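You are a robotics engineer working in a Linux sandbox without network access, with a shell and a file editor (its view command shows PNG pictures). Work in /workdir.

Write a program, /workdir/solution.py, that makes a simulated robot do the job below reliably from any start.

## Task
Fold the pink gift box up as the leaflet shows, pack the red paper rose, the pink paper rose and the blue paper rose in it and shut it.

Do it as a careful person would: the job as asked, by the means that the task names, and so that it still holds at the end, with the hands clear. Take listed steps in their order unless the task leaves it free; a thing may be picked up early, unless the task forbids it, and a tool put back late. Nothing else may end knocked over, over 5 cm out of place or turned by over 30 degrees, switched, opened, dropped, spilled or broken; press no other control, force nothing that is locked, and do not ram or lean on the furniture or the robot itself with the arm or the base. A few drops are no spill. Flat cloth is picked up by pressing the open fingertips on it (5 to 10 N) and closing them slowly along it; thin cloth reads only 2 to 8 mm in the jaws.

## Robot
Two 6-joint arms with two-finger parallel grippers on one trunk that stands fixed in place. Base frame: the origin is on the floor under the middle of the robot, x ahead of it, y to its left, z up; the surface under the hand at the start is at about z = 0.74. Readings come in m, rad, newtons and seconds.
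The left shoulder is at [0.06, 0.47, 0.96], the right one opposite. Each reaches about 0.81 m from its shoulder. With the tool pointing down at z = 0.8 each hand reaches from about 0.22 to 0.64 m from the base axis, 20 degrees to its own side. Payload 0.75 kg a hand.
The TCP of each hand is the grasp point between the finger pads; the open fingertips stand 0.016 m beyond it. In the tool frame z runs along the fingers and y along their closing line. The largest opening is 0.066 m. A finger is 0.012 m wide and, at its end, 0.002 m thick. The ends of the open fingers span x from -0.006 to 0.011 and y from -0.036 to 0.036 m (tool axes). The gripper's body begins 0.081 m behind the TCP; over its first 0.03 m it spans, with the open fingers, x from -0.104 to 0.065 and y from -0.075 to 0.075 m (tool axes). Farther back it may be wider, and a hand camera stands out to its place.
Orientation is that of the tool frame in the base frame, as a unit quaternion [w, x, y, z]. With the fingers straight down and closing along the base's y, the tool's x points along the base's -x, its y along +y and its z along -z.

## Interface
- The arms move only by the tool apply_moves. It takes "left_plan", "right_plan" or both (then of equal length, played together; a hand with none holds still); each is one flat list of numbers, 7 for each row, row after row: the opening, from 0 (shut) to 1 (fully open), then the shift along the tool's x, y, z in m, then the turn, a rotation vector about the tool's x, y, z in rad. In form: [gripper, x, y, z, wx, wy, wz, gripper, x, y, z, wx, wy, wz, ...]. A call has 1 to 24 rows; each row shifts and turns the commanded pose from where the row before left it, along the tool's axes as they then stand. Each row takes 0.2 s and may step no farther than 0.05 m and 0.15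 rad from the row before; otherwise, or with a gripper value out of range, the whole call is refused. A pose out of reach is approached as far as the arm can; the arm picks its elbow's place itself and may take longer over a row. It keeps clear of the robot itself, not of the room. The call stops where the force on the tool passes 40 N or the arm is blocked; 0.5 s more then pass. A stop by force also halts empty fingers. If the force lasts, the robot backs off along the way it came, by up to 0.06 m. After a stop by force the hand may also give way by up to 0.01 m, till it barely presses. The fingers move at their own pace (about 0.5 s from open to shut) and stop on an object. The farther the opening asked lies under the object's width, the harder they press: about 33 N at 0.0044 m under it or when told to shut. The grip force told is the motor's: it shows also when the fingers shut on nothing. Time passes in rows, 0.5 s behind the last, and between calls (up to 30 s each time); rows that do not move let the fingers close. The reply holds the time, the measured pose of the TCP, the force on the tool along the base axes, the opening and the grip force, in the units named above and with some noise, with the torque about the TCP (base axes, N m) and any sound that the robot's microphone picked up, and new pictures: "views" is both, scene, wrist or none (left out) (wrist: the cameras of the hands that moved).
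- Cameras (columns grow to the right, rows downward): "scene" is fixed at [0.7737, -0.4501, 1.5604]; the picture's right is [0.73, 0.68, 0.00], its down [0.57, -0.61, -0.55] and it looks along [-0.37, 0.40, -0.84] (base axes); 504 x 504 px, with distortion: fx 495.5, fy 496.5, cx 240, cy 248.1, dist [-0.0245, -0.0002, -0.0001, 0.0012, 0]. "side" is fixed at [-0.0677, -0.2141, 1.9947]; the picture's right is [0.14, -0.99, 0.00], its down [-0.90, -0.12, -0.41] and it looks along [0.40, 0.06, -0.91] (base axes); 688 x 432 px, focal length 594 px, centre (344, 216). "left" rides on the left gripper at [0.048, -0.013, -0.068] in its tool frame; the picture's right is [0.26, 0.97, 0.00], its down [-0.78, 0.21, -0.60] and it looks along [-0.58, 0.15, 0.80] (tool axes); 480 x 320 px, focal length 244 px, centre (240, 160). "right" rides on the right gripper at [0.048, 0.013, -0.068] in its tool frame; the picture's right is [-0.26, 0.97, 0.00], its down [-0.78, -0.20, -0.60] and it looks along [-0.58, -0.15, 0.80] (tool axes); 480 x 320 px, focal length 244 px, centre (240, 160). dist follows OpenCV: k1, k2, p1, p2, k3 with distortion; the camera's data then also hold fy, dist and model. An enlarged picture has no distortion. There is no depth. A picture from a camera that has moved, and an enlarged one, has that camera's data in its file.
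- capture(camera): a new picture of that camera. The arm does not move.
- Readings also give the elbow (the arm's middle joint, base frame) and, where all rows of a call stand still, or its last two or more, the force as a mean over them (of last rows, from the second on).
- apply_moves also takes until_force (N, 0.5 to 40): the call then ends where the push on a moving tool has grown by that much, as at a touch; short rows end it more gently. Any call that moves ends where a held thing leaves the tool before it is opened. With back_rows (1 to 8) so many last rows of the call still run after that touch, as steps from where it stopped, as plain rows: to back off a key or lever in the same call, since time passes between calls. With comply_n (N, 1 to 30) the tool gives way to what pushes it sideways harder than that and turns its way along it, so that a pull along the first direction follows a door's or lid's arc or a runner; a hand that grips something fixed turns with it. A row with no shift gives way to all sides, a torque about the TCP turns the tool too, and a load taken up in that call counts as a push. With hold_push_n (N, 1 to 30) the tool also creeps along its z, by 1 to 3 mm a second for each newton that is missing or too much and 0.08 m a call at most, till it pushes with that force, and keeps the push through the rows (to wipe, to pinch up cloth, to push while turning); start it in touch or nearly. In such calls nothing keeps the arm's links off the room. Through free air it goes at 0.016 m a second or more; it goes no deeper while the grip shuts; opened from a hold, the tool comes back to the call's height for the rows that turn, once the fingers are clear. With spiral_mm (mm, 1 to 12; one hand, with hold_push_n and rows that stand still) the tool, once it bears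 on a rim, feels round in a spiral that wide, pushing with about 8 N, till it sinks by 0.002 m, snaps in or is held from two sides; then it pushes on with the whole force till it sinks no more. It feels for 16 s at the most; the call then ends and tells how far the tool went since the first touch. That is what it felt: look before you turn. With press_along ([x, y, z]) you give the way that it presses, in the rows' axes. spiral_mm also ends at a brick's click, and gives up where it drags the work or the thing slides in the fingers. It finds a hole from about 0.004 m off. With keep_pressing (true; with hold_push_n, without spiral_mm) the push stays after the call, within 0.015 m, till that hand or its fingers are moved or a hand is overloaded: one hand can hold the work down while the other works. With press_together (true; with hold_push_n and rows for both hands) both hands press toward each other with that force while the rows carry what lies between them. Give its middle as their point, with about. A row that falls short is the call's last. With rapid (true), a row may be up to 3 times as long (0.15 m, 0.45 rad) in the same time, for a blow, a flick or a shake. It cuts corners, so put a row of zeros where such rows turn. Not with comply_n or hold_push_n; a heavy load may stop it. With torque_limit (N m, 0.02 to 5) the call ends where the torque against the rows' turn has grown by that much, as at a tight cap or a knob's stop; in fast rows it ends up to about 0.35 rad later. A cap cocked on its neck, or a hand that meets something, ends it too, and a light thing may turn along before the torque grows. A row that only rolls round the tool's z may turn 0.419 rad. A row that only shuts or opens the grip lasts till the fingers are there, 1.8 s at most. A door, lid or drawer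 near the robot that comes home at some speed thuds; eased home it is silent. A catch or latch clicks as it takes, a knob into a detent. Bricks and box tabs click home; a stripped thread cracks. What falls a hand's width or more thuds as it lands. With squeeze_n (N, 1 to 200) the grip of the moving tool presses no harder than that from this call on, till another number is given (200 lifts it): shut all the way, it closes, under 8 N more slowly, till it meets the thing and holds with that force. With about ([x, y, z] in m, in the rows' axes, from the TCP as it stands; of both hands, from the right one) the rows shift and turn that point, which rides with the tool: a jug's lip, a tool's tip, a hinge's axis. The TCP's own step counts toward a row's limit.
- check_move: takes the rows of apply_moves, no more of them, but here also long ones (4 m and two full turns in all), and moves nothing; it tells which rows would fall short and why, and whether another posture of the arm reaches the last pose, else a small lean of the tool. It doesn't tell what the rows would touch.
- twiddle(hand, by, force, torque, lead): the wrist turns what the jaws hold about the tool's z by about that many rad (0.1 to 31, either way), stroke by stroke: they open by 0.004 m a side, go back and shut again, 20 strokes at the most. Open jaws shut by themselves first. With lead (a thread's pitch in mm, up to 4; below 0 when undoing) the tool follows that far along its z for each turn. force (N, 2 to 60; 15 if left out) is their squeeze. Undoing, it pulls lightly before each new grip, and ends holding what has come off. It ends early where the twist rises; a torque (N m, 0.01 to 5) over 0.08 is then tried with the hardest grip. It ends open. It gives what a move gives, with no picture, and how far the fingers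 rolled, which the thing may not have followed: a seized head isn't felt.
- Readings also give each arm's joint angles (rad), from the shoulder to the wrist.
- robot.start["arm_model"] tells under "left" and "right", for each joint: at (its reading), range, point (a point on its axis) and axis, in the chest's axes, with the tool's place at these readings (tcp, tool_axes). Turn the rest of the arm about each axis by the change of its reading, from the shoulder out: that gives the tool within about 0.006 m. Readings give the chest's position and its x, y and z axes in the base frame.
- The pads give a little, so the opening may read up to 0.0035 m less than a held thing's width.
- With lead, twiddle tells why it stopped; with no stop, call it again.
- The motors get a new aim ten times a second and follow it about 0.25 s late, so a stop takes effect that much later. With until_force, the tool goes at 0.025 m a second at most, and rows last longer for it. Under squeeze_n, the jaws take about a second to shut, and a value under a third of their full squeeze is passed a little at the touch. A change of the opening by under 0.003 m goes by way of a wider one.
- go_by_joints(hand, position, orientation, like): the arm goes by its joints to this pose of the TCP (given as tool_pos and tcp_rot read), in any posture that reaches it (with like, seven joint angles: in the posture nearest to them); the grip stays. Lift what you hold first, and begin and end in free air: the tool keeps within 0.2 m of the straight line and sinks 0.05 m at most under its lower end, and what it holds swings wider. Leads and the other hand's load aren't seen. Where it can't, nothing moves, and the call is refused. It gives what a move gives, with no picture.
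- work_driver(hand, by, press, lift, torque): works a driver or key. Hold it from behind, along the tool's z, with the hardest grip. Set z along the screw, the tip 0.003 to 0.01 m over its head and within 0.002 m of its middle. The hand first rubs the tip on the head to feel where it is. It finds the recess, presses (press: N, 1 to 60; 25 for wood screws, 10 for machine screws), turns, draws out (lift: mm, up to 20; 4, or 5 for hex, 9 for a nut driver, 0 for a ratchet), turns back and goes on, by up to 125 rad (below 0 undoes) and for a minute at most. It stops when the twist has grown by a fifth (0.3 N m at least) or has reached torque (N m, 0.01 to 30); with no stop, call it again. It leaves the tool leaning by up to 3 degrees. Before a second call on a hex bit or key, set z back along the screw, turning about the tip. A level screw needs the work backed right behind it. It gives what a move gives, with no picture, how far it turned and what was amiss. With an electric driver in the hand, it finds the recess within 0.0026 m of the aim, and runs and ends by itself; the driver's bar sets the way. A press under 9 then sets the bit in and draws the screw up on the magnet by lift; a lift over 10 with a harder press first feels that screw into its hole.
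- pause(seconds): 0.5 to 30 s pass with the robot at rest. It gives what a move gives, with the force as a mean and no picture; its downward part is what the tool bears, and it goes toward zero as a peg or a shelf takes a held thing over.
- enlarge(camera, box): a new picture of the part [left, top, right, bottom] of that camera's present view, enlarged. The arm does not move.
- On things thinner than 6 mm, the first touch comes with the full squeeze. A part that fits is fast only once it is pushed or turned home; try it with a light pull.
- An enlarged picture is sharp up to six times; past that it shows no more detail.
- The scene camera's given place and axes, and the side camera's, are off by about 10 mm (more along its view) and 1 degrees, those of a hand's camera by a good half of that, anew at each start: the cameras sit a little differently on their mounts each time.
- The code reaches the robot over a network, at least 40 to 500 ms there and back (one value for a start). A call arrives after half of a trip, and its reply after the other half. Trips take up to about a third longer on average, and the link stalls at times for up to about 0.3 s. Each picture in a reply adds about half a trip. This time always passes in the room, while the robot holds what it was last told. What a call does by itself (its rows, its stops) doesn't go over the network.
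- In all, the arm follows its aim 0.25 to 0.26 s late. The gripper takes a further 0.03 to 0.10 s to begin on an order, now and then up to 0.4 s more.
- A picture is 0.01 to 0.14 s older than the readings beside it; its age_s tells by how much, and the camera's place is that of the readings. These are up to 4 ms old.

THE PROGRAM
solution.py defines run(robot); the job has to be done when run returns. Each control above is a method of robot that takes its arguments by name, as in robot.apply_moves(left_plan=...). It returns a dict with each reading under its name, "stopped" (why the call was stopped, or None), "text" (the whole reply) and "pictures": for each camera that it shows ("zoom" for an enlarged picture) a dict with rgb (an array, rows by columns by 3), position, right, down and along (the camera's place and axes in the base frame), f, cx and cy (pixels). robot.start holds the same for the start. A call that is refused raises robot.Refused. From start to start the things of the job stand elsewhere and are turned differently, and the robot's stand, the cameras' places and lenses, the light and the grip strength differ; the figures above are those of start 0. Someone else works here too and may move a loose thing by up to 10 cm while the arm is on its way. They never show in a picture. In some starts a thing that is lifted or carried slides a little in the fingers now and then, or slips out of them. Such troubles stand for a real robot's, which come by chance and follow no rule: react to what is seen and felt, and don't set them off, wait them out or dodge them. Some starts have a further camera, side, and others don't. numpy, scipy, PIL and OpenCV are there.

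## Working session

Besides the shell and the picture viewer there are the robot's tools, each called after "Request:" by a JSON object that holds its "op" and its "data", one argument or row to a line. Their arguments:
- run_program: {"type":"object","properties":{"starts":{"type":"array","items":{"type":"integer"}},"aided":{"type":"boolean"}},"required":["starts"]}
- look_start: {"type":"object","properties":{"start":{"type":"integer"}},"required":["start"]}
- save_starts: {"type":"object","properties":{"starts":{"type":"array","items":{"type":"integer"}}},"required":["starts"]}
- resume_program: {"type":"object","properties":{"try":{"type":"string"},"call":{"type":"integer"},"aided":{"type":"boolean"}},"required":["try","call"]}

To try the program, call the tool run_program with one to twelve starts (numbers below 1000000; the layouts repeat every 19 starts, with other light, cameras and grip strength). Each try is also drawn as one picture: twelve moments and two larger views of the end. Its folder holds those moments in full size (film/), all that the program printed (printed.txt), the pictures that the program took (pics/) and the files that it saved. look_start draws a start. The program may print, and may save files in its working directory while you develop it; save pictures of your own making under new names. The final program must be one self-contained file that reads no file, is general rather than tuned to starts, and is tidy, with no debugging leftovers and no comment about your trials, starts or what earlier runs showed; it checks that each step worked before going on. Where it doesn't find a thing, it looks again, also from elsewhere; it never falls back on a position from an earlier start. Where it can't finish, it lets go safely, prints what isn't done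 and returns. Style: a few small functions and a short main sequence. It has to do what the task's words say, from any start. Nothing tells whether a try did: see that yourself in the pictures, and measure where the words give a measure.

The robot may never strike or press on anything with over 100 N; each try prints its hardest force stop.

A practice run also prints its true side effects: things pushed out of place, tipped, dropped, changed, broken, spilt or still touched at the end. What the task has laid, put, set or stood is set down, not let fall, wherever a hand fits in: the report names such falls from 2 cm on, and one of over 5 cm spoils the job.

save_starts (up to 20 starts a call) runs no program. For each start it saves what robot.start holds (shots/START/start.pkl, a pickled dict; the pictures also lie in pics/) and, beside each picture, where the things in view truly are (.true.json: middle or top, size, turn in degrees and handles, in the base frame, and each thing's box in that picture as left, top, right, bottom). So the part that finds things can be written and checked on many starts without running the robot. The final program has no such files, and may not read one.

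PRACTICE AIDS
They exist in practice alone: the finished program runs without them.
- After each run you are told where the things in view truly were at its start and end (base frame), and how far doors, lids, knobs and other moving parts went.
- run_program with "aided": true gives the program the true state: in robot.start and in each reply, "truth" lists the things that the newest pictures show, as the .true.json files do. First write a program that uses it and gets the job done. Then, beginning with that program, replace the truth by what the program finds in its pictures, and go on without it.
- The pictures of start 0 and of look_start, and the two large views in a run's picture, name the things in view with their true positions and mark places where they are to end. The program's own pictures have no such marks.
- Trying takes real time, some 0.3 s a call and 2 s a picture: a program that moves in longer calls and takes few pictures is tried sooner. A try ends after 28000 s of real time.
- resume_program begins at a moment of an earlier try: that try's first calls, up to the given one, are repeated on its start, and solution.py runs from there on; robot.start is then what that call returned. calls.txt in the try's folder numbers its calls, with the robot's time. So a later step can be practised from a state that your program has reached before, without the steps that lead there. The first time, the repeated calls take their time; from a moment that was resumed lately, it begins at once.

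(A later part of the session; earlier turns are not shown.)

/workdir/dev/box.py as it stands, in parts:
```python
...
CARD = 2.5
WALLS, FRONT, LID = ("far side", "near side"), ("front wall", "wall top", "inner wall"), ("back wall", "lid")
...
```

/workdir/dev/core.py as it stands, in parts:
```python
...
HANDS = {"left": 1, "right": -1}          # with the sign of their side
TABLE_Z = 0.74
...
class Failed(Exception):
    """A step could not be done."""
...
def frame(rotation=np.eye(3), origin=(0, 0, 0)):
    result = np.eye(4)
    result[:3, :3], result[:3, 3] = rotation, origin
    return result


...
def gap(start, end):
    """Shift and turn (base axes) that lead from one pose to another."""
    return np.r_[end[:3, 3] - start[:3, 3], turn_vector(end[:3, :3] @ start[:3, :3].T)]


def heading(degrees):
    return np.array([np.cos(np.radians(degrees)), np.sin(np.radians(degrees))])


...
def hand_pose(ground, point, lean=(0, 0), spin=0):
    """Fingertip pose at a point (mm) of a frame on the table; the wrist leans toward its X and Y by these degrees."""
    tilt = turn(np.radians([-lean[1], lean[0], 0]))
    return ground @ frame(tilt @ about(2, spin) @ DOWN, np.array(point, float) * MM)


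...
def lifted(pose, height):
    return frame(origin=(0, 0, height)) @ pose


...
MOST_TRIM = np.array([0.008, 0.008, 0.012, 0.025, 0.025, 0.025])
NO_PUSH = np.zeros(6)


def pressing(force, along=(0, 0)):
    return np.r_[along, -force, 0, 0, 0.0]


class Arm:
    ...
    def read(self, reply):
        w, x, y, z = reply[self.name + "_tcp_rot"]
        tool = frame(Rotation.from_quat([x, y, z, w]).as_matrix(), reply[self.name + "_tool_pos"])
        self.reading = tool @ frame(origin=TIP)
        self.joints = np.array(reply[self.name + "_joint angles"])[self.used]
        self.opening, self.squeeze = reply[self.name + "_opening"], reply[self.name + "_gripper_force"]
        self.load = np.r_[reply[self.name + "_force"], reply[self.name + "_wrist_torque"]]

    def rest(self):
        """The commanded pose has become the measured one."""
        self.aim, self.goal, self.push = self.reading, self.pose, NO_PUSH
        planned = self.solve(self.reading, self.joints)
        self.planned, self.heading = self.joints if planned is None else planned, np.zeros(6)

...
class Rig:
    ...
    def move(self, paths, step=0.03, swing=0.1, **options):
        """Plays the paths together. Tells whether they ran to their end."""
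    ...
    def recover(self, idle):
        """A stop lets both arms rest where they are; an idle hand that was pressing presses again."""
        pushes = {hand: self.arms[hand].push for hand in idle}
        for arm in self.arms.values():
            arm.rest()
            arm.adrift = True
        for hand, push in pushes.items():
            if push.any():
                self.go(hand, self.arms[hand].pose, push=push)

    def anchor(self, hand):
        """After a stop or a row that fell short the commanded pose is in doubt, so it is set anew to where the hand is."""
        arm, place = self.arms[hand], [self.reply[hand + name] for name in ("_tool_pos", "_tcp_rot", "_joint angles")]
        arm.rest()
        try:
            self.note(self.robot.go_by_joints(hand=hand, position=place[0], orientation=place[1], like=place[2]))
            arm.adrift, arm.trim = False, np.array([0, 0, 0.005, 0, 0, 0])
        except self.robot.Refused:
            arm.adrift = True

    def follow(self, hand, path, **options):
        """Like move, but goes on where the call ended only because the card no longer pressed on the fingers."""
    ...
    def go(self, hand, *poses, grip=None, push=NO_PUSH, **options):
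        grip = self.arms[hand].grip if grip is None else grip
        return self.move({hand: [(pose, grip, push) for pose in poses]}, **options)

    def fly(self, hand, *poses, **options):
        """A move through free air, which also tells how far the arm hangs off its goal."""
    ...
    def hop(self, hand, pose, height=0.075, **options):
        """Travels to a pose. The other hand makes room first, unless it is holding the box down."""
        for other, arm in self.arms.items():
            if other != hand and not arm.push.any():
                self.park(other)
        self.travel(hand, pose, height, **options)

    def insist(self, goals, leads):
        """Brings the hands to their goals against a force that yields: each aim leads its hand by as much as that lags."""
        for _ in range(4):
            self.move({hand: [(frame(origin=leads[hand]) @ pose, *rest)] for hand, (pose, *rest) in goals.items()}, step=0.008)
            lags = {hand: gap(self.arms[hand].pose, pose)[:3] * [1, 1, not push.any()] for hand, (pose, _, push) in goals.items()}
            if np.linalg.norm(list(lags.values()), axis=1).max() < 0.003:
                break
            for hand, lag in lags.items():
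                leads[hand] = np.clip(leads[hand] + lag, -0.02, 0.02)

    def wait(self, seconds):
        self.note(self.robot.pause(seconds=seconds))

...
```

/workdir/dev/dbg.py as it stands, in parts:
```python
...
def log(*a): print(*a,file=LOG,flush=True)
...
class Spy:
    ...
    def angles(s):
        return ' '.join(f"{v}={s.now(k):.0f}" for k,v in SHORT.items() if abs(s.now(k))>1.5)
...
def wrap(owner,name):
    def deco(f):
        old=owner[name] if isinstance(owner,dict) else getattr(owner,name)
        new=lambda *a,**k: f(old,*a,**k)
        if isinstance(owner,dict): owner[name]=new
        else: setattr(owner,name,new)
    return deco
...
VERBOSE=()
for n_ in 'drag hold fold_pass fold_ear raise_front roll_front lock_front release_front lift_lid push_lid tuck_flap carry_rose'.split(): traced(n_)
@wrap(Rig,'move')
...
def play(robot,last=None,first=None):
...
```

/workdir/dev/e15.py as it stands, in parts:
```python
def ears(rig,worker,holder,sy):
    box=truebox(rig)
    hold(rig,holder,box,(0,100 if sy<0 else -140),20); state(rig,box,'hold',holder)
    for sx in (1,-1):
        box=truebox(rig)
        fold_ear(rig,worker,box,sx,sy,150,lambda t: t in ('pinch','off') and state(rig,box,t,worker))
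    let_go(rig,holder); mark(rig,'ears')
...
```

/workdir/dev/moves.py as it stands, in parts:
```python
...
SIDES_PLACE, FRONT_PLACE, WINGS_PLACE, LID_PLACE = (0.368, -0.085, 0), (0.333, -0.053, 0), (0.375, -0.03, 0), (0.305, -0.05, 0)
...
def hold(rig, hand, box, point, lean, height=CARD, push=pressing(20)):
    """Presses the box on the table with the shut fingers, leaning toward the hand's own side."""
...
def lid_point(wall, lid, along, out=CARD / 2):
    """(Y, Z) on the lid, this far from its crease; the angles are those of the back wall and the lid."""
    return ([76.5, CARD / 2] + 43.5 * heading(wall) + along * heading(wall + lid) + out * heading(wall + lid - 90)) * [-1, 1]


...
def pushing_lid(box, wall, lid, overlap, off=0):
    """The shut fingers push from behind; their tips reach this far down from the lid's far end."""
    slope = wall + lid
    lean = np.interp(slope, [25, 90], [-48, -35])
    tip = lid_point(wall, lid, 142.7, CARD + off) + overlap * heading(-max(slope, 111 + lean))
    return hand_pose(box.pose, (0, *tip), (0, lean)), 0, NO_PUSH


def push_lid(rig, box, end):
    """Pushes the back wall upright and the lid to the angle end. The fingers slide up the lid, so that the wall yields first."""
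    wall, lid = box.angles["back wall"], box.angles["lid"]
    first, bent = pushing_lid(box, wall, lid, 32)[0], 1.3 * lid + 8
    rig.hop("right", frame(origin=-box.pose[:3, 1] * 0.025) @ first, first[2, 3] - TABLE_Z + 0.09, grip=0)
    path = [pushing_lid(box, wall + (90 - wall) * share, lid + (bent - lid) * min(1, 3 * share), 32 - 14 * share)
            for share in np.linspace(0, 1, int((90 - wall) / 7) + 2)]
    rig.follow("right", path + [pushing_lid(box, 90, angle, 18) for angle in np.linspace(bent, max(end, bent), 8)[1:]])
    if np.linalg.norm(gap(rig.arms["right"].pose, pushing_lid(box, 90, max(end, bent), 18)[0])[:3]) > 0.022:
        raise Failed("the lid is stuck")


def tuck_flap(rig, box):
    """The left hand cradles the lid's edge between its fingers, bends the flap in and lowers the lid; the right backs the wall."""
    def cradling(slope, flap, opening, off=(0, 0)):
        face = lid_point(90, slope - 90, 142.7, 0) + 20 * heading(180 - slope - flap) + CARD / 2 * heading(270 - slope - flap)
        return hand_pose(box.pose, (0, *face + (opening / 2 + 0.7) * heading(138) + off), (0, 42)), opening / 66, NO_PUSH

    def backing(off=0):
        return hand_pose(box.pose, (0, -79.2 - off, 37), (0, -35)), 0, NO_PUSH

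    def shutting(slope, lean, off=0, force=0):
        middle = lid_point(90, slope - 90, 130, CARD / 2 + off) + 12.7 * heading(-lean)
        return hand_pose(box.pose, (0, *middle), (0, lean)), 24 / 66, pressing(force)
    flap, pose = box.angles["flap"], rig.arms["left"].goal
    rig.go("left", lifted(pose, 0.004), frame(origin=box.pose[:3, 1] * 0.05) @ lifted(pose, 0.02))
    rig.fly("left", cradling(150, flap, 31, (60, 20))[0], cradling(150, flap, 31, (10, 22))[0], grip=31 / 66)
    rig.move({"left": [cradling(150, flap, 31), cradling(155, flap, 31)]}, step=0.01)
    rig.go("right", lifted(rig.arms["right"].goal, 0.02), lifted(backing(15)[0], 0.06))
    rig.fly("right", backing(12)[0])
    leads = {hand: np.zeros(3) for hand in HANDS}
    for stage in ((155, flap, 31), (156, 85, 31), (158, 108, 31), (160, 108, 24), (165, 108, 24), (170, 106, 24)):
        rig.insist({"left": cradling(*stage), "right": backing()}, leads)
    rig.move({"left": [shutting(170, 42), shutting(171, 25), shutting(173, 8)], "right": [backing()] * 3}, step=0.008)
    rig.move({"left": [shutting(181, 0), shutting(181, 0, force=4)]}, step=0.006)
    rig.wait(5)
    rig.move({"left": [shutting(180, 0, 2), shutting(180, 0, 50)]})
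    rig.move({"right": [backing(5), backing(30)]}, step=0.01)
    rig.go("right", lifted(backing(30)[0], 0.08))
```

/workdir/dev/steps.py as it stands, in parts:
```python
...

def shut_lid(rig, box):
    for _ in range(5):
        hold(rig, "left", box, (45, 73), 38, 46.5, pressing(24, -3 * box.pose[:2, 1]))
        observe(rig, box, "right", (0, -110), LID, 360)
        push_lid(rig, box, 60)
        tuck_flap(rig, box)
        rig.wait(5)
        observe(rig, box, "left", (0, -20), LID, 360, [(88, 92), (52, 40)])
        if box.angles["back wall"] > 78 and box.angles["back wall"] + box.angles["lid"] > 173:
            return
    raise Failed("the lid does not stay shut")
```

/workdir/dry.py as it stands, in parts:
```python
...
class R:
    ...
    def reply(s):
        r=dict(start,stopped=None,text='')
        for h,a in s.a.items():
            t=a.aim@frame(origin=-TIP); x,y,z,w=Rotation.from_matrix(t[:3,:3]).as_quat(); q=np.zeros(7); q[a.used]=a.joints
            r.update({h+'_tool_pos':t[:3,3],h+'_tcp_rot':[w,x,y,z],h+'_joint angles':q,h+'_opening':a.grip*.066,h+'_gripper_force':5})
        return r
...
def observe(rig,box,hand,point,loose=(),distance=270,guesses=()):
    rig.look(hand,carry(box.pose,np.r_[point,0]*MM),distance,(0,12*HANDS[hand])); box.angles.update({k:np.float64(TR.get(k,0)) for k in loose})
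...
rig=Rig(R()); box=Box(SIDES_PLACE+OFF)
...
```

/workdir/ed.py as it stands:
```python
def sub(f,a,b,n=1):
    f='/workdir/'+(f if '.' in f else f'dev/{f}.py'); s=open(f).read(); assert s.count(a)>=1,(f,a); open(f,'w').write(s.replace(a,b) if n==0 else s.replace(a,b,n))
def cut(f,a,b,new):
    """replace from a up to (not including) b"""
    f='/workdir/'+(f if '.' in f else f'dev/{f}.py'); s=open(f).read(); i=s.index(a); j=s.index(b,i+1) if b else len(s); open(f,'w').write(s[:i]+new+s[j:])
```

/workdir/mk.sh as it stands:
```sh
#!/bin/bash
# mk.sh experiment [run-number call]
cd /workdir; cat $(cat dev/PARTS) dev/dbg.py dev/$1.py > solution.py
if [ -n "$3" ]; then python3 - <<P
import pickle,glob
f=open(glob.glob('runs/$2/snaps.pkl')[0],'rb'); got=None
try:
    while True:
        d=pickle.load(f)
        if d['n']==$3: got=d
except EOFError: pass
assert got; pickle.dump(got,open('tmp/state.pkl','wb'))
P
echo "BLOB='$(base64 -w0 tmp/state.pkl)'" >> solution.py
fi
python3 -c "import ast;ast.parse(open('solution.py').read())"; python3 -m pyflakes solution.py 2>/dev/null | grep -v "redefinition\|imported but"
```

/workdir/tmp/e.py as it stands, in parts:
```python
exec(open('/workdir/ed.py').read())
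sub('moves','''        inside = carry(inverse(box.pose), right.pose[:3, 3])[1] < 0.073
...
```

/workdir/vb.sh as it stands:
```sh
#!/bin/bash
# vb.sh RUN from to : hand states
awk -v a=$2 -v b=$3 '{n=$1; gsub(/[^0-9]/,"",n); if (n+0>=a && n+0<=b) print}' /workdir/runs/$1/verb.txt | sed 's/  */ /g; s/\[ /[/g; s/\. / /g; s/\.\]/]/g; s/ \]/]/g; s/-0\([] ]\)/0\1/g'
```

View /workdir/runs/077_start35/film.png

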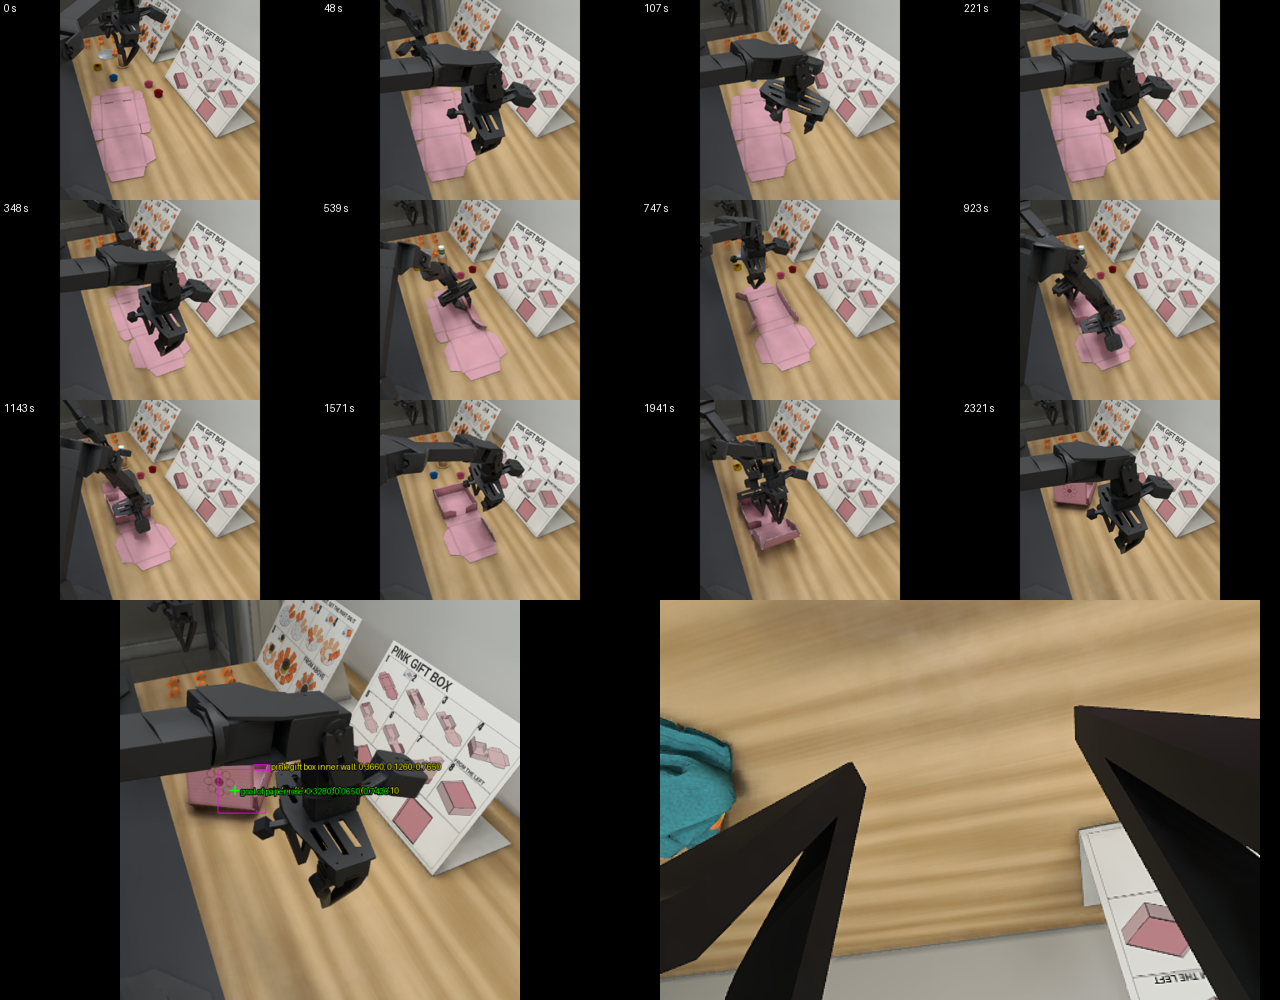

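```bash
cd /workdir && python3 - <<'P'
exec(open('/workdir/ed.py').read())
sub('core','NO_PUSH = np.zeros(6)\n','SAG = np.array([0, 0, 0.006, 0, 0, 0])\nNO_PUSH = np.zeros(6)\n')
cut('core','        """A stop lets both arms rest','        for hand, push in pushes.items():','''        """A stop lets both arms rest where they are, and the robot itself then makes up for their sag.

        A hand that met too much force is kept a little higher. An idle hand that was pressing presses again."""
        pushes = {hand: self.arms[hand].push for hand in idle}
        for hand, arm in self.arms.items():
            arm.rest()
            arm.adrift, arm.trim = True, SAG * (f"({hand} hand): the force" in self.reply["stopped"])
''')
sub('core','False, np.array([0, 0, 0.005, 0, 0, 0])','False, SAG')
sub('core','''            self.move({hand: [(frame(origin=leads[hand]) @ pose, *rest)] for hand, (pose, *rest) in goals.items()}, step=0.008)
''','''            if not self.move({hand: [(frame(origin=leads[hand]) @ pose, *rest)] for hand, (pose, *rest) in goals.items()}, step=0.008):
                continue
''')
cut('moves','def tuck_flap(rig, box):',None,'''def backing(box, off=0, wall=90):
    """The shut fingers stand behind the back wall."""
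    return hand_pose(box.pose, (0, *lid_point(wall, 0, -7.7, 2.7 + off)), (0, -35)), 0, NO_PUSH


def push_wall(rig, box):
    """Pushes the back wall upright directly. A push on a lid that is already bent would set its wings down on the ears."""
    rig.hop("right", backing(box, 20, box.angles["back wall"])[0], 0.21, grip=0)
    rig.follow("right", [backing(box, 0, wall) for wall in np.linspace(box.angles["back wall"], 90, 6)], step=0.012)


def tuck_flap(rig, box, start):
    """The left hand cradles the edge of the lid, which has the slope start, bends the flap in and lowers the lid.

    The right hand backs the wall."""
    def cradling(slope, flap, opening, off=(0, 0)):
        face = lid_point(90, slope - 90, 142.7, 0) + 20 * heading(180 - slope - flap) + CARD / 2 * heading(270 - slope - flap)
        return hand_pose(box.pose, (0, *face + (opening / 2 + 0.7) * heading(138) + off), (0, 42)), opening / 66, NO_PUSH

    def shutting(slope, lean, off=0, force=0):
        middle = lid_point(90, slope - 90, 130, CARD / 2 + off) + 12.7 * heading(-lean)
        return hand_pose(box.pose, (0, *middle), (0, lean)), 24 / 66, pressing(force)
    flap, pose = box.angles["flap"], rig.arms["left"].goal
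    rig.go("left", lifted(pose, 0.004), frame(origin=box.pose[:3, 1] * 0.05) @ lifted(pose, 0.02))
    rig.fly("left", cradling(start, flap, 31, (60, 20))[0], cradling(start, flap, 31, (10, 22))[0], grip=31 / 66)
    rig.follow("left", [cradling(slope, flap, 31) for slope in np.linspace(start, 155, 3)], step=0.01)
    if rig.arms["right"].goal[2, 3] > TABLE_Z + 0.06:
        rig.go("right", lifted(rig.arms["right"].goal, 0.02), lifted(backing(box, 15)[0], 0.06))
        rig.fly("right", backing(box, 12)[0])
    leads = {hand: np.zeros(3) for hand in HANDS}
    for stage in ((155, flap, 31), (156, 85, 31), (158, 108, 31), (160, 108, 24), (165, 108, 24), (170, 106, 24)):
        rig.insist({"left": cradling(*stage), "right": backing(box)}, leads)
    rig.move({"left": [shutting(170, 42), shutting(171, 25), shutting(173, 8)], "right": [backing(box)] * 3}, step=0.008)
    rig.follow("left", [shutting(181, 0), shutting(181, 0, force=4)], step=0.006)
    rig.wait(5)
    rig.move({"left": [shutting(180, 0, 2), shutting(180, 0, 50)]})
    rig.move({"right": [backing(box, 5), backing(box, 30)]}, step=0.01)
    rig.go("right", lifted(backing(box, 30)[0], 0.08))
''')
sub('steps','''        push_lid(rig, box, 60)
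        tuck_flap(rig, box)
''','''        if box.angles["back wall"] + box.angles["lid"] > 88:
            push_wall(rig, box)
            tuck_flap(rig, box, 90 + box.angles["lid"])
        else:
            push_lid(rig, box, 60)
            tuck_flap(rig, box, 150)
''')
sub('dbg','push_lid tuck_flap','push_lid push_wall tuck_flap')
P
cat > dev/sab2.py <<'P'
SAB={'n':0}
@wrap(Rig,'insist')
def _(old,rig,goals,leads):
    old(rig,goals,leads); SAB['n']+=1
    if SAB['n'] in SAB['at']:
        log(f'[{rig.robot.n}] SABOTAGE tuck'); rig.arms['left'].trim=rig.arms['left'].trim+[0,0,.013,0,0,0]
def run(robot):
    SAB['at']=(6,12)
    play(robot)
P
./mk.sh sab2 077_start35 1073; python3 dry.py | head -1
```

```text
far side 96; near side 94; back ears 115; front ears 82; inner wall 189; far wing 168; near wing 124; flap 52; back wall 99; shut 87; 
```

Request:
{"op": "resume_program", "data": {
  "try": "077_start35",
  "call": 1073,
  "aided": true
}}

```text
start 35: the program ran to its end; ended at 3184 s after 522 calls; force stops 4, the hardest at 40 N; side effects: fl heart was pushed out of place; picture: runs/078_start35/film.png
truly, at the start (base frame, m): pink gift box middle [0.3, -0.059, 0.741], turned 168.0 degrees; paper rose middle [0.493, -0.02, 0.753], turned 31.0 degrees; pink gift box inside top [0.299, -0.061, 0.743], turned 168.0 degrees; paper rose middle [0.478, 0.06, 0.754], turned 178.0 degrees; paper rose middle [0.341, 0.174, 0.754], turned -27.0 degrees; glue applicator middle [0.42, 0.275, 0.804], turned -90.0 degrees; pink gift box inner wall middle [0.329, 0.085, 0.741], turned to 0.0 degrees (shut 90.0, open 0.0); pink gift box wall top middle [0.324, 0.061, 0.741], turned to 0.0 degrees (shut 90.0, open 0.0); pink gift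 box front wall middle [0.319, 0.037, 0.741], turned to -0.0 degrees (shut 90.0, open 0.0); pink gift box right front ear middle [0.229, 0.058, 0.741], turned to -0.0 degrees (shut 90.0, open 0.0); pink gift box left front ear middle [0.411, 0.02, 0.741], turned to -0.0 degrees (shut 90.0, open 0.0); fringed pompom middle [0.29, 0.3, 0.751], turned 90.0 degrees; pink gift box back wall middle [0.28, -0.156, 0.741], turned to -0.0 degrees (shut 90.0, open 0.0); pink gift box left back ear middle [0.371, -0.174, 0.741], turned to 0.0 degrees (shut 90.0, open 0.0); pink gift box left side middle [0.391, -0.078, 0.741], turned to 0.0 degrees (shut 90.0, open 0.0); pink gift box lid middle [0.261, -0.247, 0.741], turned to 0.0 degrees (shut 90.0, open 0.0)
truly, at the end (base frame, m): pink gift box middle [0.282, 0.287, 0.741], turned -175.0 degrees; paper rose middle [0.267, 0.245, 0.756], turned -39.0 degrees; pink gift box inside top [0.282, 0.286, 0.743], turned -175.0 degrees; paper rose middle [0.303, 0.28, 0.757], turned 157.0 degrees; paper rose middle [0.262, 0.315, 0.757], turned -37.0 degrees; pink gift box lid flap middle [0.288, 0.215, 0.924], turned to 55.2 degrees (shut 90.0, open 0.0); pink gift box left lid wing middle [0.353, 0.214, 0.846], turned to 99.7 degrees (shut 90.0, open 0.0); pink gift box lid middle [0.291, 0.192, 0.846], turned to 46.8 degrees (shut 90.0, open 0.0); pink gift box right lid wing middle [0.225, 0.202, 0.846], turned to 99.3 degrees (shut 90.0, open 0.0); glue applicator middle [0.421, 0.274, 0.804], turned -90.0 degrees; pink gift box wall top middle [0.275, 0.36, 0.785], turned to 78.9 degrees (shut 90.0, open 0.0); pink gift box left side middle [0.353, 0.294, 0.763], turned to 88.6 degrees (shut 90.0, open 0.0); pink gift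 box inner wall middle [0.275, 0.357, 0.765], turned to 100.0 degrees (shut 90.0, open 0.0); pink gift box left front ear middle [0.32, 0.364, 0.764], turned to 89.5 degrees (shut 90.0, open 0.0); pink gift box front wall middle [0.275, 0.364, 0.763], turned to 89.5 degrees (shut 90.0, open 0.0); pink gift box left back ear middle [0.336, 0.218, 0.763], turned to 87.4 degrees (shut 90.0, open 0.0)
truly, parts that move: pink gift box inner wall turns from 90 (shut) to 0 (open) degrees: 0 at the start, 0 to 131.9 on the way, 100 at the end; pink gift box wall top turns from 90 (shut) to 0 (open) degrees: 0 at the start, 0 to 82.8 on the way, 78.9 at the end; pink gift box front wall turns from 90 (shut) to 0 (open) degrees: -0 at the start, -0.2 to 90.7 on the way, 89.5 at the end; pink gift box right front ear turns from 90 (shut) to 0 (open) degrees: -0 at the start, -77.6 to 149.6 on the way, 89.6 at the end; pink gift box left front ear turns from 90 (shut) to 0 (open) degrees: -0 at the start, -29.8 to 147.2 on the way, 89.5 at the end; pink gift box back wall turns from 90 (shut) to 0 (open) degrees: -0 at the start, -1.4 to 90.6 on the way, 51.7 at the end; pink gift box left back ear turns from 90 (shut) to 0 (open) degrees: 0 at the start, -30.5 to 150.1 on the way, 87.4 at the end; pink gift box left side turns from 90 (shut) to 0 (open) degrees: 0 at the start, -0.1 to 148.8 on the way, 88.6 at the end
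```

```bash
cd /workdir; cut -c1-200 runs/078_start35/log.txt | head -24; ./vb.sh 078_start35 1084 1200 | cut -c1-190
```

```text
== [1073] 2096s shut the lid | Fs=89 Ns=92 FF=90 NF=90 FB=88 NB=88 fw=89 wt=80 iw=99 bw=43 Fw=100 Nw=100 fl=64 [306. -52.   2.]
[1081] see#0 r mf0.7 at [305. -51.   1.] err [-0.9  0.5 -0.1] bw=45/43 lid=-4/0
[1098] SABOTAGE tuck
[1111] see#1 l mf2.1 at [305. -32.   1.] err [-0.1  2.7 -1.1] bw=55/51 lid=43/49 fl=68/55
[1119] see#2 r mf3.7 at [300. -36.   2.] err [-5.  -0.   0.4] bw=54/50 lid=46/49 fl=68/55
[1131] SABOTAGE tuck
[1144] see#3 l mf1.9 at [305. -11.   1.] err [ 0.8  1.4 -0.9] bw=54/52 lid=45/47 fl=68/55
[1152] see#4 r mf3.8 at [300. -16.   2.] err [-4.2 -2.   0.2] bw=54/51 lid=45/47 fl=68/55
[1180] see#5 l mf2.2 at [301.  14.   2.] err [-0.6  4.1 -1. ] bw=53/52 lid=45/47 fl=68/55
[1188] see#6 r mf2.5 at [298.   9.   3.] err [-4.2  0.5  0.1] bw=55/52 lid=45/47 fl=68/55
[1214] see#7 l mf1.7 at [297.  36.   2.] err [-2.5  1.4 -0.4] bw=56/52 lid=42/47 fl=68/55
[1222] see#8 r mf2.1 at [295.  35.   3.] err [-5.2 -0.   0.5] bw=55/52 lid=44/47 fl=68/55
[1247] see#9 l mf0.6 at [298.  61.   2.] err [-0.8  1.7 -1.2] bw=55/52 lid=43/47 fl=68/55
[1247] EXC Failed('the lid does not stay shut') [('attempt', 1625), ('shut_lid', 1602)]
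[1255] see#10 r mf4.8 at [292.  61.   3.] err [-7.2  1.7 -0.1] fl=68/55
[1265] see#11 r mf2.3 at [292.  58.   3.] err [-6.8 -1.1  0.3] bw=55/52 lid=44/47 fl=68/55
[1291] see#12 l mf2.3 at [295.  85.   2.] err [-1.7  0.8 -1.2] bw=55/51 lid=43/47 fl=68/55
[1299] see#13 r mf2.6 at [291.  84.   3.] err [-6.1  0.4  1.2] bw=54/51 lid=45/47 fl=68/55
[1327] see#14 l mf2.6 at [295. 116.   1.] err [-0.5  4.3 -0.6] bw=55/51 lid=42/47 fl=68/55
   call 1331 MOVED glue applicator [1. 2. 0.]
[1335] see#15 r mf2.7 at [291. 111.   3.] err [-4.9 -1.   0.7] bw=54/51 lid=46/47 fl=68/55
[1361] see#16 l mf1.4 at [295. 143.   2.] err [ 0.7  5.2 -0.8] bw=54/51 lid=44/48 fl=68/55
   call 1365 MOVED glue applicator [ 1. -2.  0.]
[1369] see#17 r mf4.7 at [289. 141.   4.] err [-4.6  2.6  0.5] bw=53/51 lid=45/48 fl=68/55
[1084] r:[1 25.5 101.6] m[1 -5 -8] F[-3 -5 2] op0.1,16N | lid=60 [306 -53 1]
>[1084] tuck_flap [150]
[1085] l:[45.2 122.5 67.9] m[1 -3 1] F[3 -3 -3] op0.1,17N | fw=89 [306 -51 1]
[1086] l:[0.9 60.3 136.2] m[1 -1 -1] F[-2 4 2] op30.8,0N | [307 -50 1]
[1087] l:[0.9 55.6 104.2] m[1 -1 1] F[1 -1 3] op31.3,0N | lid=64 fl=69 [307 -52 1]
[1088] r:[1.9 -95.1 94.8] m[2 -1 -2] F[4 3 -3] op0.1,17N | FB=90 NB=90 bw=91 [307 -52 1]
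[1089] r:[1.5 -93.6 32.9] m[1 -2 -4] F[1 0 2] op0.1,16N | [307 -52 1]
[1090] l:[0.7 56 102.5] m[1 0 -1] F[0 0 3] op31.3,0N r:[-1.7 -81.7 36.4] m[-2 -3 -1] F[-3 -2 0] op0.1,16N | [307 -52 1]
[1091] l:[1.5 56.3 102.3] m[2 0 -2] F[4 -3 -2] op31.0,0N r:[0.4 -79.1 37.8] m[-1 -2 0] F[-4 -4 2] op0.1,17N | fl=70 [307 -53 1]
[1092] l:[1.4 52.9 97.2] m[2 0 0] F[-1 6 3] op31.4,0N r:[0.6 -79.1 36.7] m[-1 -2 -1] F[-3 -3 2] op0.1,16N | fl=84 [307 -53 1]
[1093] l:[1.9 48 89.4] m[3 1 -1] F[-2 7 2] op31.5,0N r:[0.8 -78.9 36.6] m[-1 -2 -1] F[-3 -5 3] op0.1,16N | lid=67 fl=104 [308 -53 1]
[1094] l:[2.9 51.6 82.8] m[4 1 0] F[1 2 3] op24.3,0N r:[1.2 -79.1 36.5] m[0 -2 -1] F[-2 -4 3] op0.1,17N | lid=69 [309 -53 1]
[1095] l:[2.3 52.1 81.5] m[6 3 -1] F[0 2 2] op24.5,0N r:[1.2 -79.2 37.3] m[1 -2 -1] F[3 1 -4] op0.1,17N | bw=90 [308 -52 1]
[1096] l:[0 50.9 80.9] m[6 4 -2] F[1 2 2] op24.5,1N r:[1.1 -79.9 37.5] m[2 -3 -1] F[4 0 0] op0.1,17N | lid=70 [307 -53 2]
[1097] l:[-0.9 51 70.7] m[5 2 0] F[0 1 2] op21.5,3N r:[0.7 -79.6 37.6] m[1 -3 0] F[4 1 -4] op0.1,16N | lid=74 fl=116 [307 -53 2]
[1098] l:[-1.2 53.5 58.6] m[5 3 0] F[-1 1 2] op22.7,4N r:[0.2 -79.2 37.9] m[1 -2 0] F[3 1 -3] op0.1,16N | lid=79 fl=113 [306 -53 2]
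[1099] l:[0.3 66.6 73.3] m[0 2 13] F[-3 5 1] op24.7,0N r:[-1.6 -79.2 38.3] m[-2 0 1] F[1 3 -3] op0.1,17N | lid=76 fl=68 [306 -51 2]
[1100] l:[1.3 68.1 57] m[1 2 13] F[0 2 4] op24.5,0N | bw=91 lid=84 fl=50 [306 -51 2]
[1101] w l:[1.3 68.3 56] m[1 2 12] F[0 0 4] op24.5,0N | fl=48 [306 -51 2]
[1102] l:[0.9 65.6 103.8] m[1 -1 8] F[1 -2 -4] op24.5,0N | FB=89 bw=84 lid=70 fl=54 [306 -38 2]
[1103] r:[-0.4 -107.6 40.1] m[0 2 3] F[3 2 -4] op0.1,16N | [306 -38 2]
[1104] r:[-2 -108 117.5] m[-2 1 0] F[0 0 -3] op0.1,17N | [306 -38 2]
>[1111] hold [38, 46]
[1112] l:[47.2 72.2 251.7] m[2 -1 -2] F[5 -6 -1] op0.1,16N | NB=88 bw=51 lid=49 fl=55 [305 -35 2]
[1113] l:[40.5 76.7 74] m[-4 4 2] F[0 -1 2] op0.1,16N | FB=88 [305 -35 2]
[1114] l:[43.4 73.9 51.9] m[-2 1 -1] F[-3 4 3] op0.1,17N | [305 -35 2]
[1115] l:[44.8 70.8 46.5] m[0 -2 -1] F[-1 3 16] op0.1,17N | fw=91 [305 -36 2]
>[1119] push_wall []
[1120] r:[0.4 -118.8 253.1] m[0 -3 -3] F[-1 -1 2] op0.0,16N | [305 -36 2]
[1121] r:[-2.7 -117.6 19.1] m[-3 -2 2] F[0 -1 2] op0.0,16N | [305 -36 2]
[1122] r:[-0.8 -82 34.7] m[-1 -3 -2] F[-4 -5 3] op0.0,16N | FB=89 NB=89 bw=83 lid=48 [305 -36 2]
>[1122] tuck_flap [136]
[1123] l:[54 122 68.3] m[2 -3 1] F[3 -3 -4] op0.1,16N | FB=88 NB=88 fw=89 bw=57 [304 -16 1]
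[1124] l:[1 41.7 167.7] m[1 -1 -2] F[-3 4 1] op31.3,0N | bw=55 [304 -14 2]
[1125] l:[0.6 55.2 104.1] m[1 -1 1] F[0 0 1] op31.3,0N | [304 -14 2]
[1126] l:[0.8 56 103.5] m[1 0 0] F[1 -2 2] op31.3,0N r:[-0.2 -79.6 34.6] m[0 0 -2] F[-1 -1 2] op0.0,17N | [304 -14 2]
[1127] l:[0.8 53.8 96.6] m[1 1 0] F[-2 4 2] op31.3,0N r:[-0.1 -79.5 34.6] m[0 0 -2] F[-1 -1 2] op0.0,16N | [304 -14 2]
[1128] l:[1.1 46.8 88.4] m[1 0 -1] F[-2 4 2] op31.3,0N r:[-0.1 -79.5 34.6] m[0 0 -2] F[0 0 1] op0.0,17N | [304 -14 2]
[1129] l:[0.4 49.4 82.3] m[0 -1 0] F[1 -1 2] op24.6,0N r:[0 -79.5 34.3] m[0 0 -3] F[-2 -1 2] op0.0,16N | [304 -13 2]
[1130] l:[0.4 52.3 71] m[0 0 1] F[1 -1 2] op24.6,0N r:[-0.1 -79.5 34.1] m[0 0 -3] F[-1 -1 2] op0.0,16N | [304 -13 2]
[1131] l:[-0.4 54.7 58.9] m[0 1 1] F[1 0 2] op24.6,0N r:[-0.1 -79.4 34.1] m[0 0 -3] F[-1 -1 1] op0.0,16N | [304 -13 2]
[1132] l:[0.1 67.2 72.3] m[0 2 12] F[-4 5 1] op24.6,0N r:[0 -79.3 34.2] m[0 0 -3] F[0 0 2] op0.0,17N | [304 -13 2]
[1133] l:[0.3 70 53.5] m[0 4 10] F[-3 6 1] op24.6,0N | [304 -13 2]
[1134] w l:[0.4 69.1 53.9] m[0 3 10] F[-3 4 1] op24.6,0N | [304 -13 2]
[1135] l:[1.7 65.4 106.1] m[2 -1 10] F[1 0 -4] op24.6,0N | [304 -13 2]
[1136] r:[-0.9 -106.8 36.7] m[-1 2 0] F[4 4 -3] op0.0,16N | bw=52 [304 -12 2]
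[1137] r:[-0.7 -107.2 115.1] m[-1 2 -2] F[0 0 -3] op0.0,17N | [304 -12 2]
>[1144] hold [38, 46]
[1145] l:[44 70.2 252.8] m[-1 -3 0] F[5 -5 0] op0.0,16N | [304 -12 2]
[1146] l:[43.9 77.1 71.7] m[-1 4 0] F[0 0 3] op0.0,16N | [304 -12 2]
[1147] l:[44.4 74.6 51.8] m[-1 2 -1] F[-3 3 2] op0.0,16N | [304 -12 2]
[1148] l:[45.1 70.4 46.7] m[0 -3 0] F[3 1 12] op0.0,16N | bw=51 [304 -14 2]
>[1152] push_wall []
[1153] r:[1.8 -118.4 251.5] m[2 -2 -3] F[0 1 2] op0.0,16N | [304 -14 2]
[1154] r:[-0.2 -116.9 18.8] m[0 -1 2] F[-1 -1 2] op0.0,16N | [304 -15 2]
[1155] r:[-1.9 -84.4 34.1] m[-2 -5 -3] F[-3 -6 3] op0.0,16N | bw=77 [304 -15 2]
>[1155] tuck_flap [135]
[1156] l:[50.7 123.4 69.5] m[-1 -4 2] F[4 -3 -2] op0.0,17N | bw=57 [302 3 2]
[1157] l:[-1.9 39.1 171.9] m[-2 -2 0] F[-2 3 0] op30.6,0N | bw=55 [302 4 2]
[1158] l:[2.1 56.4 104.2] m[2 0 1] F[0 -1 2] op30.6,0N | [302 4 2]
[1159] l:[2 56.6 103.9] m[2 0 1] F[0 -1 2] op30.6,0N r:[-2.1 -81 34.2] m[-2 -2 -3] F[-1 -2 2] op0.0,16N | [302 5 2]
[1160] l:[1.6 56.2 103.8] m[4 0 1] F[1 -1 1] op30.6,0N r:[-2.9 -79.8 35.9] m[-5 -2 -4] F[-1 -1 -3] op0.0,16N | [302 7 2]
[1161] l:[-1.5 56.1 102.7] m[2 0 1] F[2 -2 0] op30.6,0N r:[-0.5 -78.3 37.7] m[-5 -2 -3] F[-3 -3 0] op0.0,16N | bw=53 [302 9 3]
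[1162] l:[-2 52.7 95.9] m[2 0 0] F[-3 4 2] op30.6,0N r:[-0.3 -78.2 37.8] m[-5 -1 -3] F[-2 -2 0] op0.0,16N | [302 9 3]
[1163] l:[-2.4 46.7 88.1] m[1 0 0] F[-2 3 2] op30.6,0N r:[0.3 -78.4 38.3] m[-5 -2 -3] F[-4 -2 0] op0.0,15N | [302 9 3]
[1164] l:[-0.8 49.8 82.4] m[3 0 2] F[-1 0 2] op23.6,0N r:[0.5 -78.2 38.5] m[-4 -1 -3] F[-1 -2 1] op0.0,16N | [302 9 3]
[1165] l:[-2.7 52.7 68.8] m[1 1 0] F[0 0 2] op23.6,0N r:[0.8 -78.1 38.6] m[-4 -1 -2] F[-2 -2 1] op0.0,16N | [302 9 3]
[1166] l:[-1.3 52.3 69.4] m[0 1 -1] F[-2 3 2] op23.6,0N r:[1.1 -77.9 38.2] m[-3 0 -1] F[1 1 2] op0.0,16N | bw=52 [302 10 3]
[1167] l:[0.2 54 59.8] m[1 1 2] F[1 -1 1] op23.6,0N r:[1 -78.1 37.9] m[-3 0 -2] F[0 1 2] op0.0,15N | [302 10 3]
[1168] l:[0.8 66.7 60.1] m[1 2 0] F[-2 4 1] op23.6,0N r:[-1 -80 34.8] m[-1 -1 -2] F[1 1 2] op0.0,16N | [302 10 3]
[1169] l:[-0.1 70.1 40.9] m[0 4 -3] F[-3 6 1] op23.6,0N | [302 10 3]
[1170] w l:[0.3 69.8 40.6] m[0 4 -3] F[-1 4 1] op23.6,0N | [302 10 3]
[1171] l:[1.1 67.4 91.8] m[1 1 -4] F[1 0 -4] op23.6,0N | [302 10 3]
[1172] r:[-2.6 -108.7 36] m[-3 0 -1] F[5 3 -4] op0.0,16N | [302 10 3]
[1173] r:[-2.6 -108.1 113.5] m[-3 1 -4] F[-1 -1 -3] op0.0,16N | [302 10 3]
>[1180] hold [38, 46]
[1181] l:[46.6 75.2 253.5] m[2 2 0] F[5 -4 0] op0.0,17N | [302 10 3]
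[1182] l:[40.8 77.1 72.5] m[-4 4 0] F[1 1 1] op0.0,17N | [302 10 3]
[1183] l:[44.3 72.9 52.8] m[-1 0 0] F[-3 3 3] op0.0,16N | [302 10 3]
[1184] l:[43.7 72.8 44.5] m[-1 0 -3] F[1 1 10] op0.0,16N | [302 10 3]
>[1188] push_wall []
[1189] r:[3.8 -116.4 255.1] m[4 -1 2] F[1 1 2] op0.1,15N | [302 9 3]
[1190] r:[-4.1 -115.9 19.2] m[-4 0 2] F[0 -1 2] op0.1,16N | [302 9 3]
[1191] r:[0.6 -83.9 33.1] m[1 -5 -4] F[-4 -6 3] op0.1,16N | FB=89 bw=80 [302 9 3]
>[1191] tuck_flap [135]
[1192] l:[51.1 123.2 70.9] m[1 -3 4] F[3 -4 -4] op0.0,17N | FB=88 bw=57 [301 28 2]
[1193] l:[2.6 39.3 172.5] m[3 -2 0] F[-1 2 2] op31.1,0N | [301 30 2]
[1194] l:[-0.9 57.2 104.9] m[-1 1 2] F[0 0 2] op31.1,0N | bw=56 [301 30 2]
[1195] l:[-0.7 57.5 104.6] m[-1 1 1] F[0 -1 1] op31.1,0N r:[0.3 -80.9 33.6] m[0 -2 -3] F[-1 -2 1] op0.1,16N | [301 30 2]
[1196] l:[-0.4 56.9 101.8] m[-1 2 0] F[-3 3 1] op31.1,0N r:[-1.7 -79.8 36.3] m[-1 -2 -4] F[0 0 -3] op0.1,16N | bw=54 [300 33 2]
[1197] l:[-1.5 52.2 95.3] m[-2 1 0] F[-2 3 2] op31.1,0N r:[-1.5 -79.3 36.8] m[-1 -2 -4] F[0 0 -3] op0.1,16N | [300 33 2]
[1198] l:[-1.5 46.1 88.5] m[-2 1 1] F[-2 3 2] op31.1,0N r:[-1.4 -78.9 37.2] m[-1 -1 -3] F[0 1 -3] op0.1,15N | bw=52 [300 34 2]
[1199] l:[-0.2 48.7 82.1] m[-1 0 1] F[0 -1 2] op24.2,0N r:[-1.4 -78.6 37.6] m[-1 -1 -3] F[0 1 -4] op0.1,16N | [300 35 2]
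[1200] l:[-0.8 52 69.6] m[-1 1 1] F[0 -1 2] op24.2,0N r:[-1.2 -78.2 38.1] m[-1 -1 -2] F[0 1 -2] op0.1,16N | [300 35 2]
```

```bash
cd /workdir && python3 - <<'P'
exec(open('/workdir/ed.py').read())
cut('moves','def push_lid(rig, box, end):',None,'''def push_lid(rig, box, end):
    """Pushes the back wall upright and the lid to the angle end. The fingers slide up the lid, so that the wall yields first.

    A lid that is already bent is first pushed near its crease, or its wings would come down on the ears."""
    wall, lid = box.angles["back wall"], box.angles["lid"]
    overlap, slide, bent, end = (125, 25, lid + 12, 69) if wall + lid > 85 else (32, 14, 1.3 * lid + 8, end)
    rig.hop("right", frame(origin=-box.pose[:3, 1] * 0.025) @ pushing_lid(box, wall, lid, overlap)[0],
            pushing_lid(box, wall, lid, 32)[0][2, 3] - TABLE_Z + 0.09, grip=0)
    path = [pushing_lid(box, wall + (90 - wall) * share, lid + (bent - lid) * min(1, 3 * share), overlap - slide * share)
            for share in np.linspace(0, 1, int((90 - wall) / 7) + 2)]
    path += [pushing_lid(box, 90, *stage) for stage in np.linspace((bent, overlap - slide), (max(end, bent), 18), 8)[1:]]
    rig.follow("right", path)
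    if np.linalg.norm(gap(rig.arms["right"].pose, path[-1][0])[:3]) > 0.022:
        raise Failed("the lid is stuck")


def tuck_flap(rig, box):
    """The left hand cradles the lid's edge between its fingers, bends the flap in and lowers the lid; the right backs the wall."""
    def cradling(slope, flap, opening, off=(0, 0)):
        face = lid_point(90, slope - 90, 142.7, 0) + 20 * heading(180 - slope - flap) + CARD / 2 * heading(270 - slope - flap)
        return hand_pose(box.pose, (0, *face + (opening / 2 + 0.7) * heading(138) + off), (0, 42)), opening / 66, NO_PUSH

    def backing(off=0):
        return hand_pose(box.pose, (0, -79.2 - off, 37), (0, -35)), 0, NO_PUSH

    def shutting(slope, lean, off=0, force=0):
        middle = lid_point(90, slope - 90, 130, CARD / 2 + off) + 12.7 * heading(-lean)
        return hand_pose(box.pose, (0, *middle), (0, lean)), 24 / 66, pressing(force)
    flap, pose = box.angles["flap"], rig.arms["left"].goal
    rig.go("left", lifted(pose, 0.004), frame(origin=box.pose[:3, 1] * 0.05) @ lifted(pose, 0.02))
    rig.fly("left", cradling(150, flap, 31, (60, 20))[0], cradling(150, flap, 31, (10, 22))[0], grip=31 / 66)
    rig.follow("left", [cradling(150, flap, 31), cradling(155, flap, 31)], step=0.01)
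    rig.go("right", lifted(rig.arms["right"].goal, 0.02), lifted(backing(15)[0], 0.06))
    rig.fly("right", backing(12)[0])
    leads = {hand: np.zeros(3) for hand in HANDS}
    for stage in ((155, flap, 31), (156, 85, 31), (158, 108, 31), (160, 108, 24), (165, 108, 24), (170, 106, 24)):
        rig.insist({"left": cradling(*stage), "right": backing()}, leads)
    rig.move({"left": [shutting(170, 42), shutting(171, 25), shutting(173, 8)], "right": [backing()] * 3}, step=0.008)
    rig.follow("left", [shutting(181, 0), shutting(181, 0, force=4)], step=0.006)
    rig.wait(5)
    rig.move({"left": [shutting(180, 0, 2), shutting(180, 0, 50)]})
    rig.move({"right": [backing(5), backing(30)]}, step=0.01)
    rig.go("right", lifted(backing(30)[0], 0.08))
''')
cut('steps','def shut_lid(rig, box):',None,'''def shut_lid(rig, box):
    for _ in range(5):
        if np.linalg.norm((box.place - LID_PLACE)[:2]) > 0.09:
            raise Failed("the box has slid too far")
        hold(rig, "left", box, (45, 73), 38, 46.5, pressing(24, -3 * box.pose[:2, 1]))
        observe(rig, box, "right", (0, -110), LID, 360)
        push_lid(rig, box, 60)
        tuck_flap(rig, box)
        rig.wait(5)
        observe(rig, box, "left", (0, -20), LID, 360, [(88, 92), (52, 48)])
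        if box.angles["back wall"] > 78 and box.angles["back wall"] + box.angles["lid"] > 173:
            return
    raise Failed("the lid does not stay shut")
''')
sub('dbg','push_lid push_wall tuck_flap','push_lid tuck_flap')
P
./mk.sh sab2 077_start35 1073; python3 dry.py | head -1
```

```text
far side 96; near side 94; back ears 115; front ears 82; inner wall 189; far wing 168; near wing 124; flap 52; back wall 99; shut 87; 
```

Request:
{"op": "resume_program", "data": {
  "try": "077_start35",
  "call": 1073,
  "aided": true
}}

```text
start 35: the program ran to its end; ended at 2255 s after 82 calls; force stops 0; side effects: none; picture: runs/079_start35/film.png
truly, at the start (base frame, m): pink gift box middle [0.3, -0.059, 0.741], turned 168.0 degrees; paper rose middle [0.493, -0.02, 0.753], turned 31.0 degrees; pink gift box inside top [0.299, -0.061, 0.743], turned 168.0 degrees; paper rose middle [0.478, 0.06, 0.754], turned 178.0 degrees; paper rose middle [0.341, 0.174, 0.754], turned -27.0 degrees; glue applicator middle [0.42, 0.275, 0.804], turned -90.0 degrees; pink gift box inner wall middle [0.329, 0.085, 0.741], turned to 0.0 degrees (shut 90.0, open 0.0); pink gift box wall top middle [0.324, 0.061, 0.741], turned to 0.0 degrees (shut 90.0, open 0.0); pink gift box front wall middle [0.319, 0.037, 0.741], turned to -0.0 degrees (shut 90.0, open 0.0); pink gift box right front ear middle [0.229, 0.058, 0.741], turned to -0.0 degrees (shut 90.0, open 0.0); pink gift box left front ear middle [0.411, 0.02, 0.741], turned to -0.0 degrees (shut 90.0, open 0.0); fringed pompom middle [0.29, 0.3, 0.751], turned 90.0 degrees; pink gift box back wall middle [0.28, -0.156, 0.741], turned to -0.0 degrees (shut 90.0, open 0.0); pink gift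 box left back ear middle [0.371, -0.174, 0.741], turned to 0.0 degrees (shut 90.0, open 0.0); pink gift box left side middle [0.391, -0.078, 0.741], turned to 0.0 degrees (shut 90.0, open 0.0); pink gift box lid middle [0.261, -0.247, 0.741], turned to 0.0 degrees (shut 90.0, open 0.0)
truly, at the end (base frame, m): pink gift box middle [0.301, -0.037, 0.741], turned -179.0 degrees; paper rose middle [0.284, -0.085, 0.756], turned -42.0 degrees; pink gift box inside top [0.301, -0.038, 0.743], turned -179.0 degrees; paper rose middle [0.322, -0.049, 0.757], turned 152.0 degrees; paper rose middle [0.284, -0.008, 0.757], turned -41.0 degrees; glue applicator middle [0.42, 0.275, 0.804], turned -90.0 degrees; fringed pompom middle [0.29, 0.3, 0.751], turned 90.0 degrees; dotted tin lid middle [0.375, 0.425, 0.752], turned -90.0 degrees; pink gift box wall top middle [0.3, 0.037, 0.785], turned to 80.0 degrees (shut 90.0, open 0.0); pink gift box lid flap middle [0.3, 0.028, 0.778], turned to 89.2 degrees (shut 90.0, open 0.0); pink gift box front wall middle [0.3, 0.04, 0.763], turned to 89.4 degrees (shut 90.0, open 0.0); pink gift box inner wall middle [0.3, 0.033, 0.764], turned to 98.9 degrees (shut 90.0, open 0.0); loop petal middle [0.279, 0.55, 0.751], turned -6.0 degrees; loop petal middle [0.449, 0.55, 0.751], turned 5.0 degrees; pink gift box back wall middle [0.302, -0.115, 0.763], turned to 86.7 degrees (shut 90.0, open 0.0); pink gift box left back ear middle [0.35, -0.11, 0.763], turned to 89.2 degrees (shut 90.0, open 0.0)
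truly, parts that move: pink gift box inner wall turns from 90 (shut) to 0 (open) degrees: 0 at the start, 0 to 98.9 on the way, 98.9 at the end; pink gift box wall top turns from 90 (shut) to 0 (open) degrees: 0 at the start, 0 to 80.3 on the way, 80 at the end; pink gift box front wall turns from 90 (shut) to 0 (open) degrees: -0 at the start, -0 to 90.6 on the way, 89.4 at the end; pink gift box right front ear turns from 90 (shut) to 0 (open) degrees: -0 at the start, -0 to -0 on the way, -0 at the end; pink gift box left front ear turns from 90 (shut) to 0 (open) degrees: -0 at the start, -0 to -0 on the way, -0 at the end; pink gift box back wall turns from 90 (shut) to 0 (open) degrees: -0 at the start, -0 to 90.6 on the way, 86.7 at the end; pink gift box left back ear turns from 90 (shut) to 0 (open) degrees: 0 at the start, 0 to 90.1 on the way, 89.2 at the end; pink gift box left side turns from 90 (shut) to 0 (open) degrees: 0 at the start, 0 to 88.9 on the way, 88.8 at the end
```

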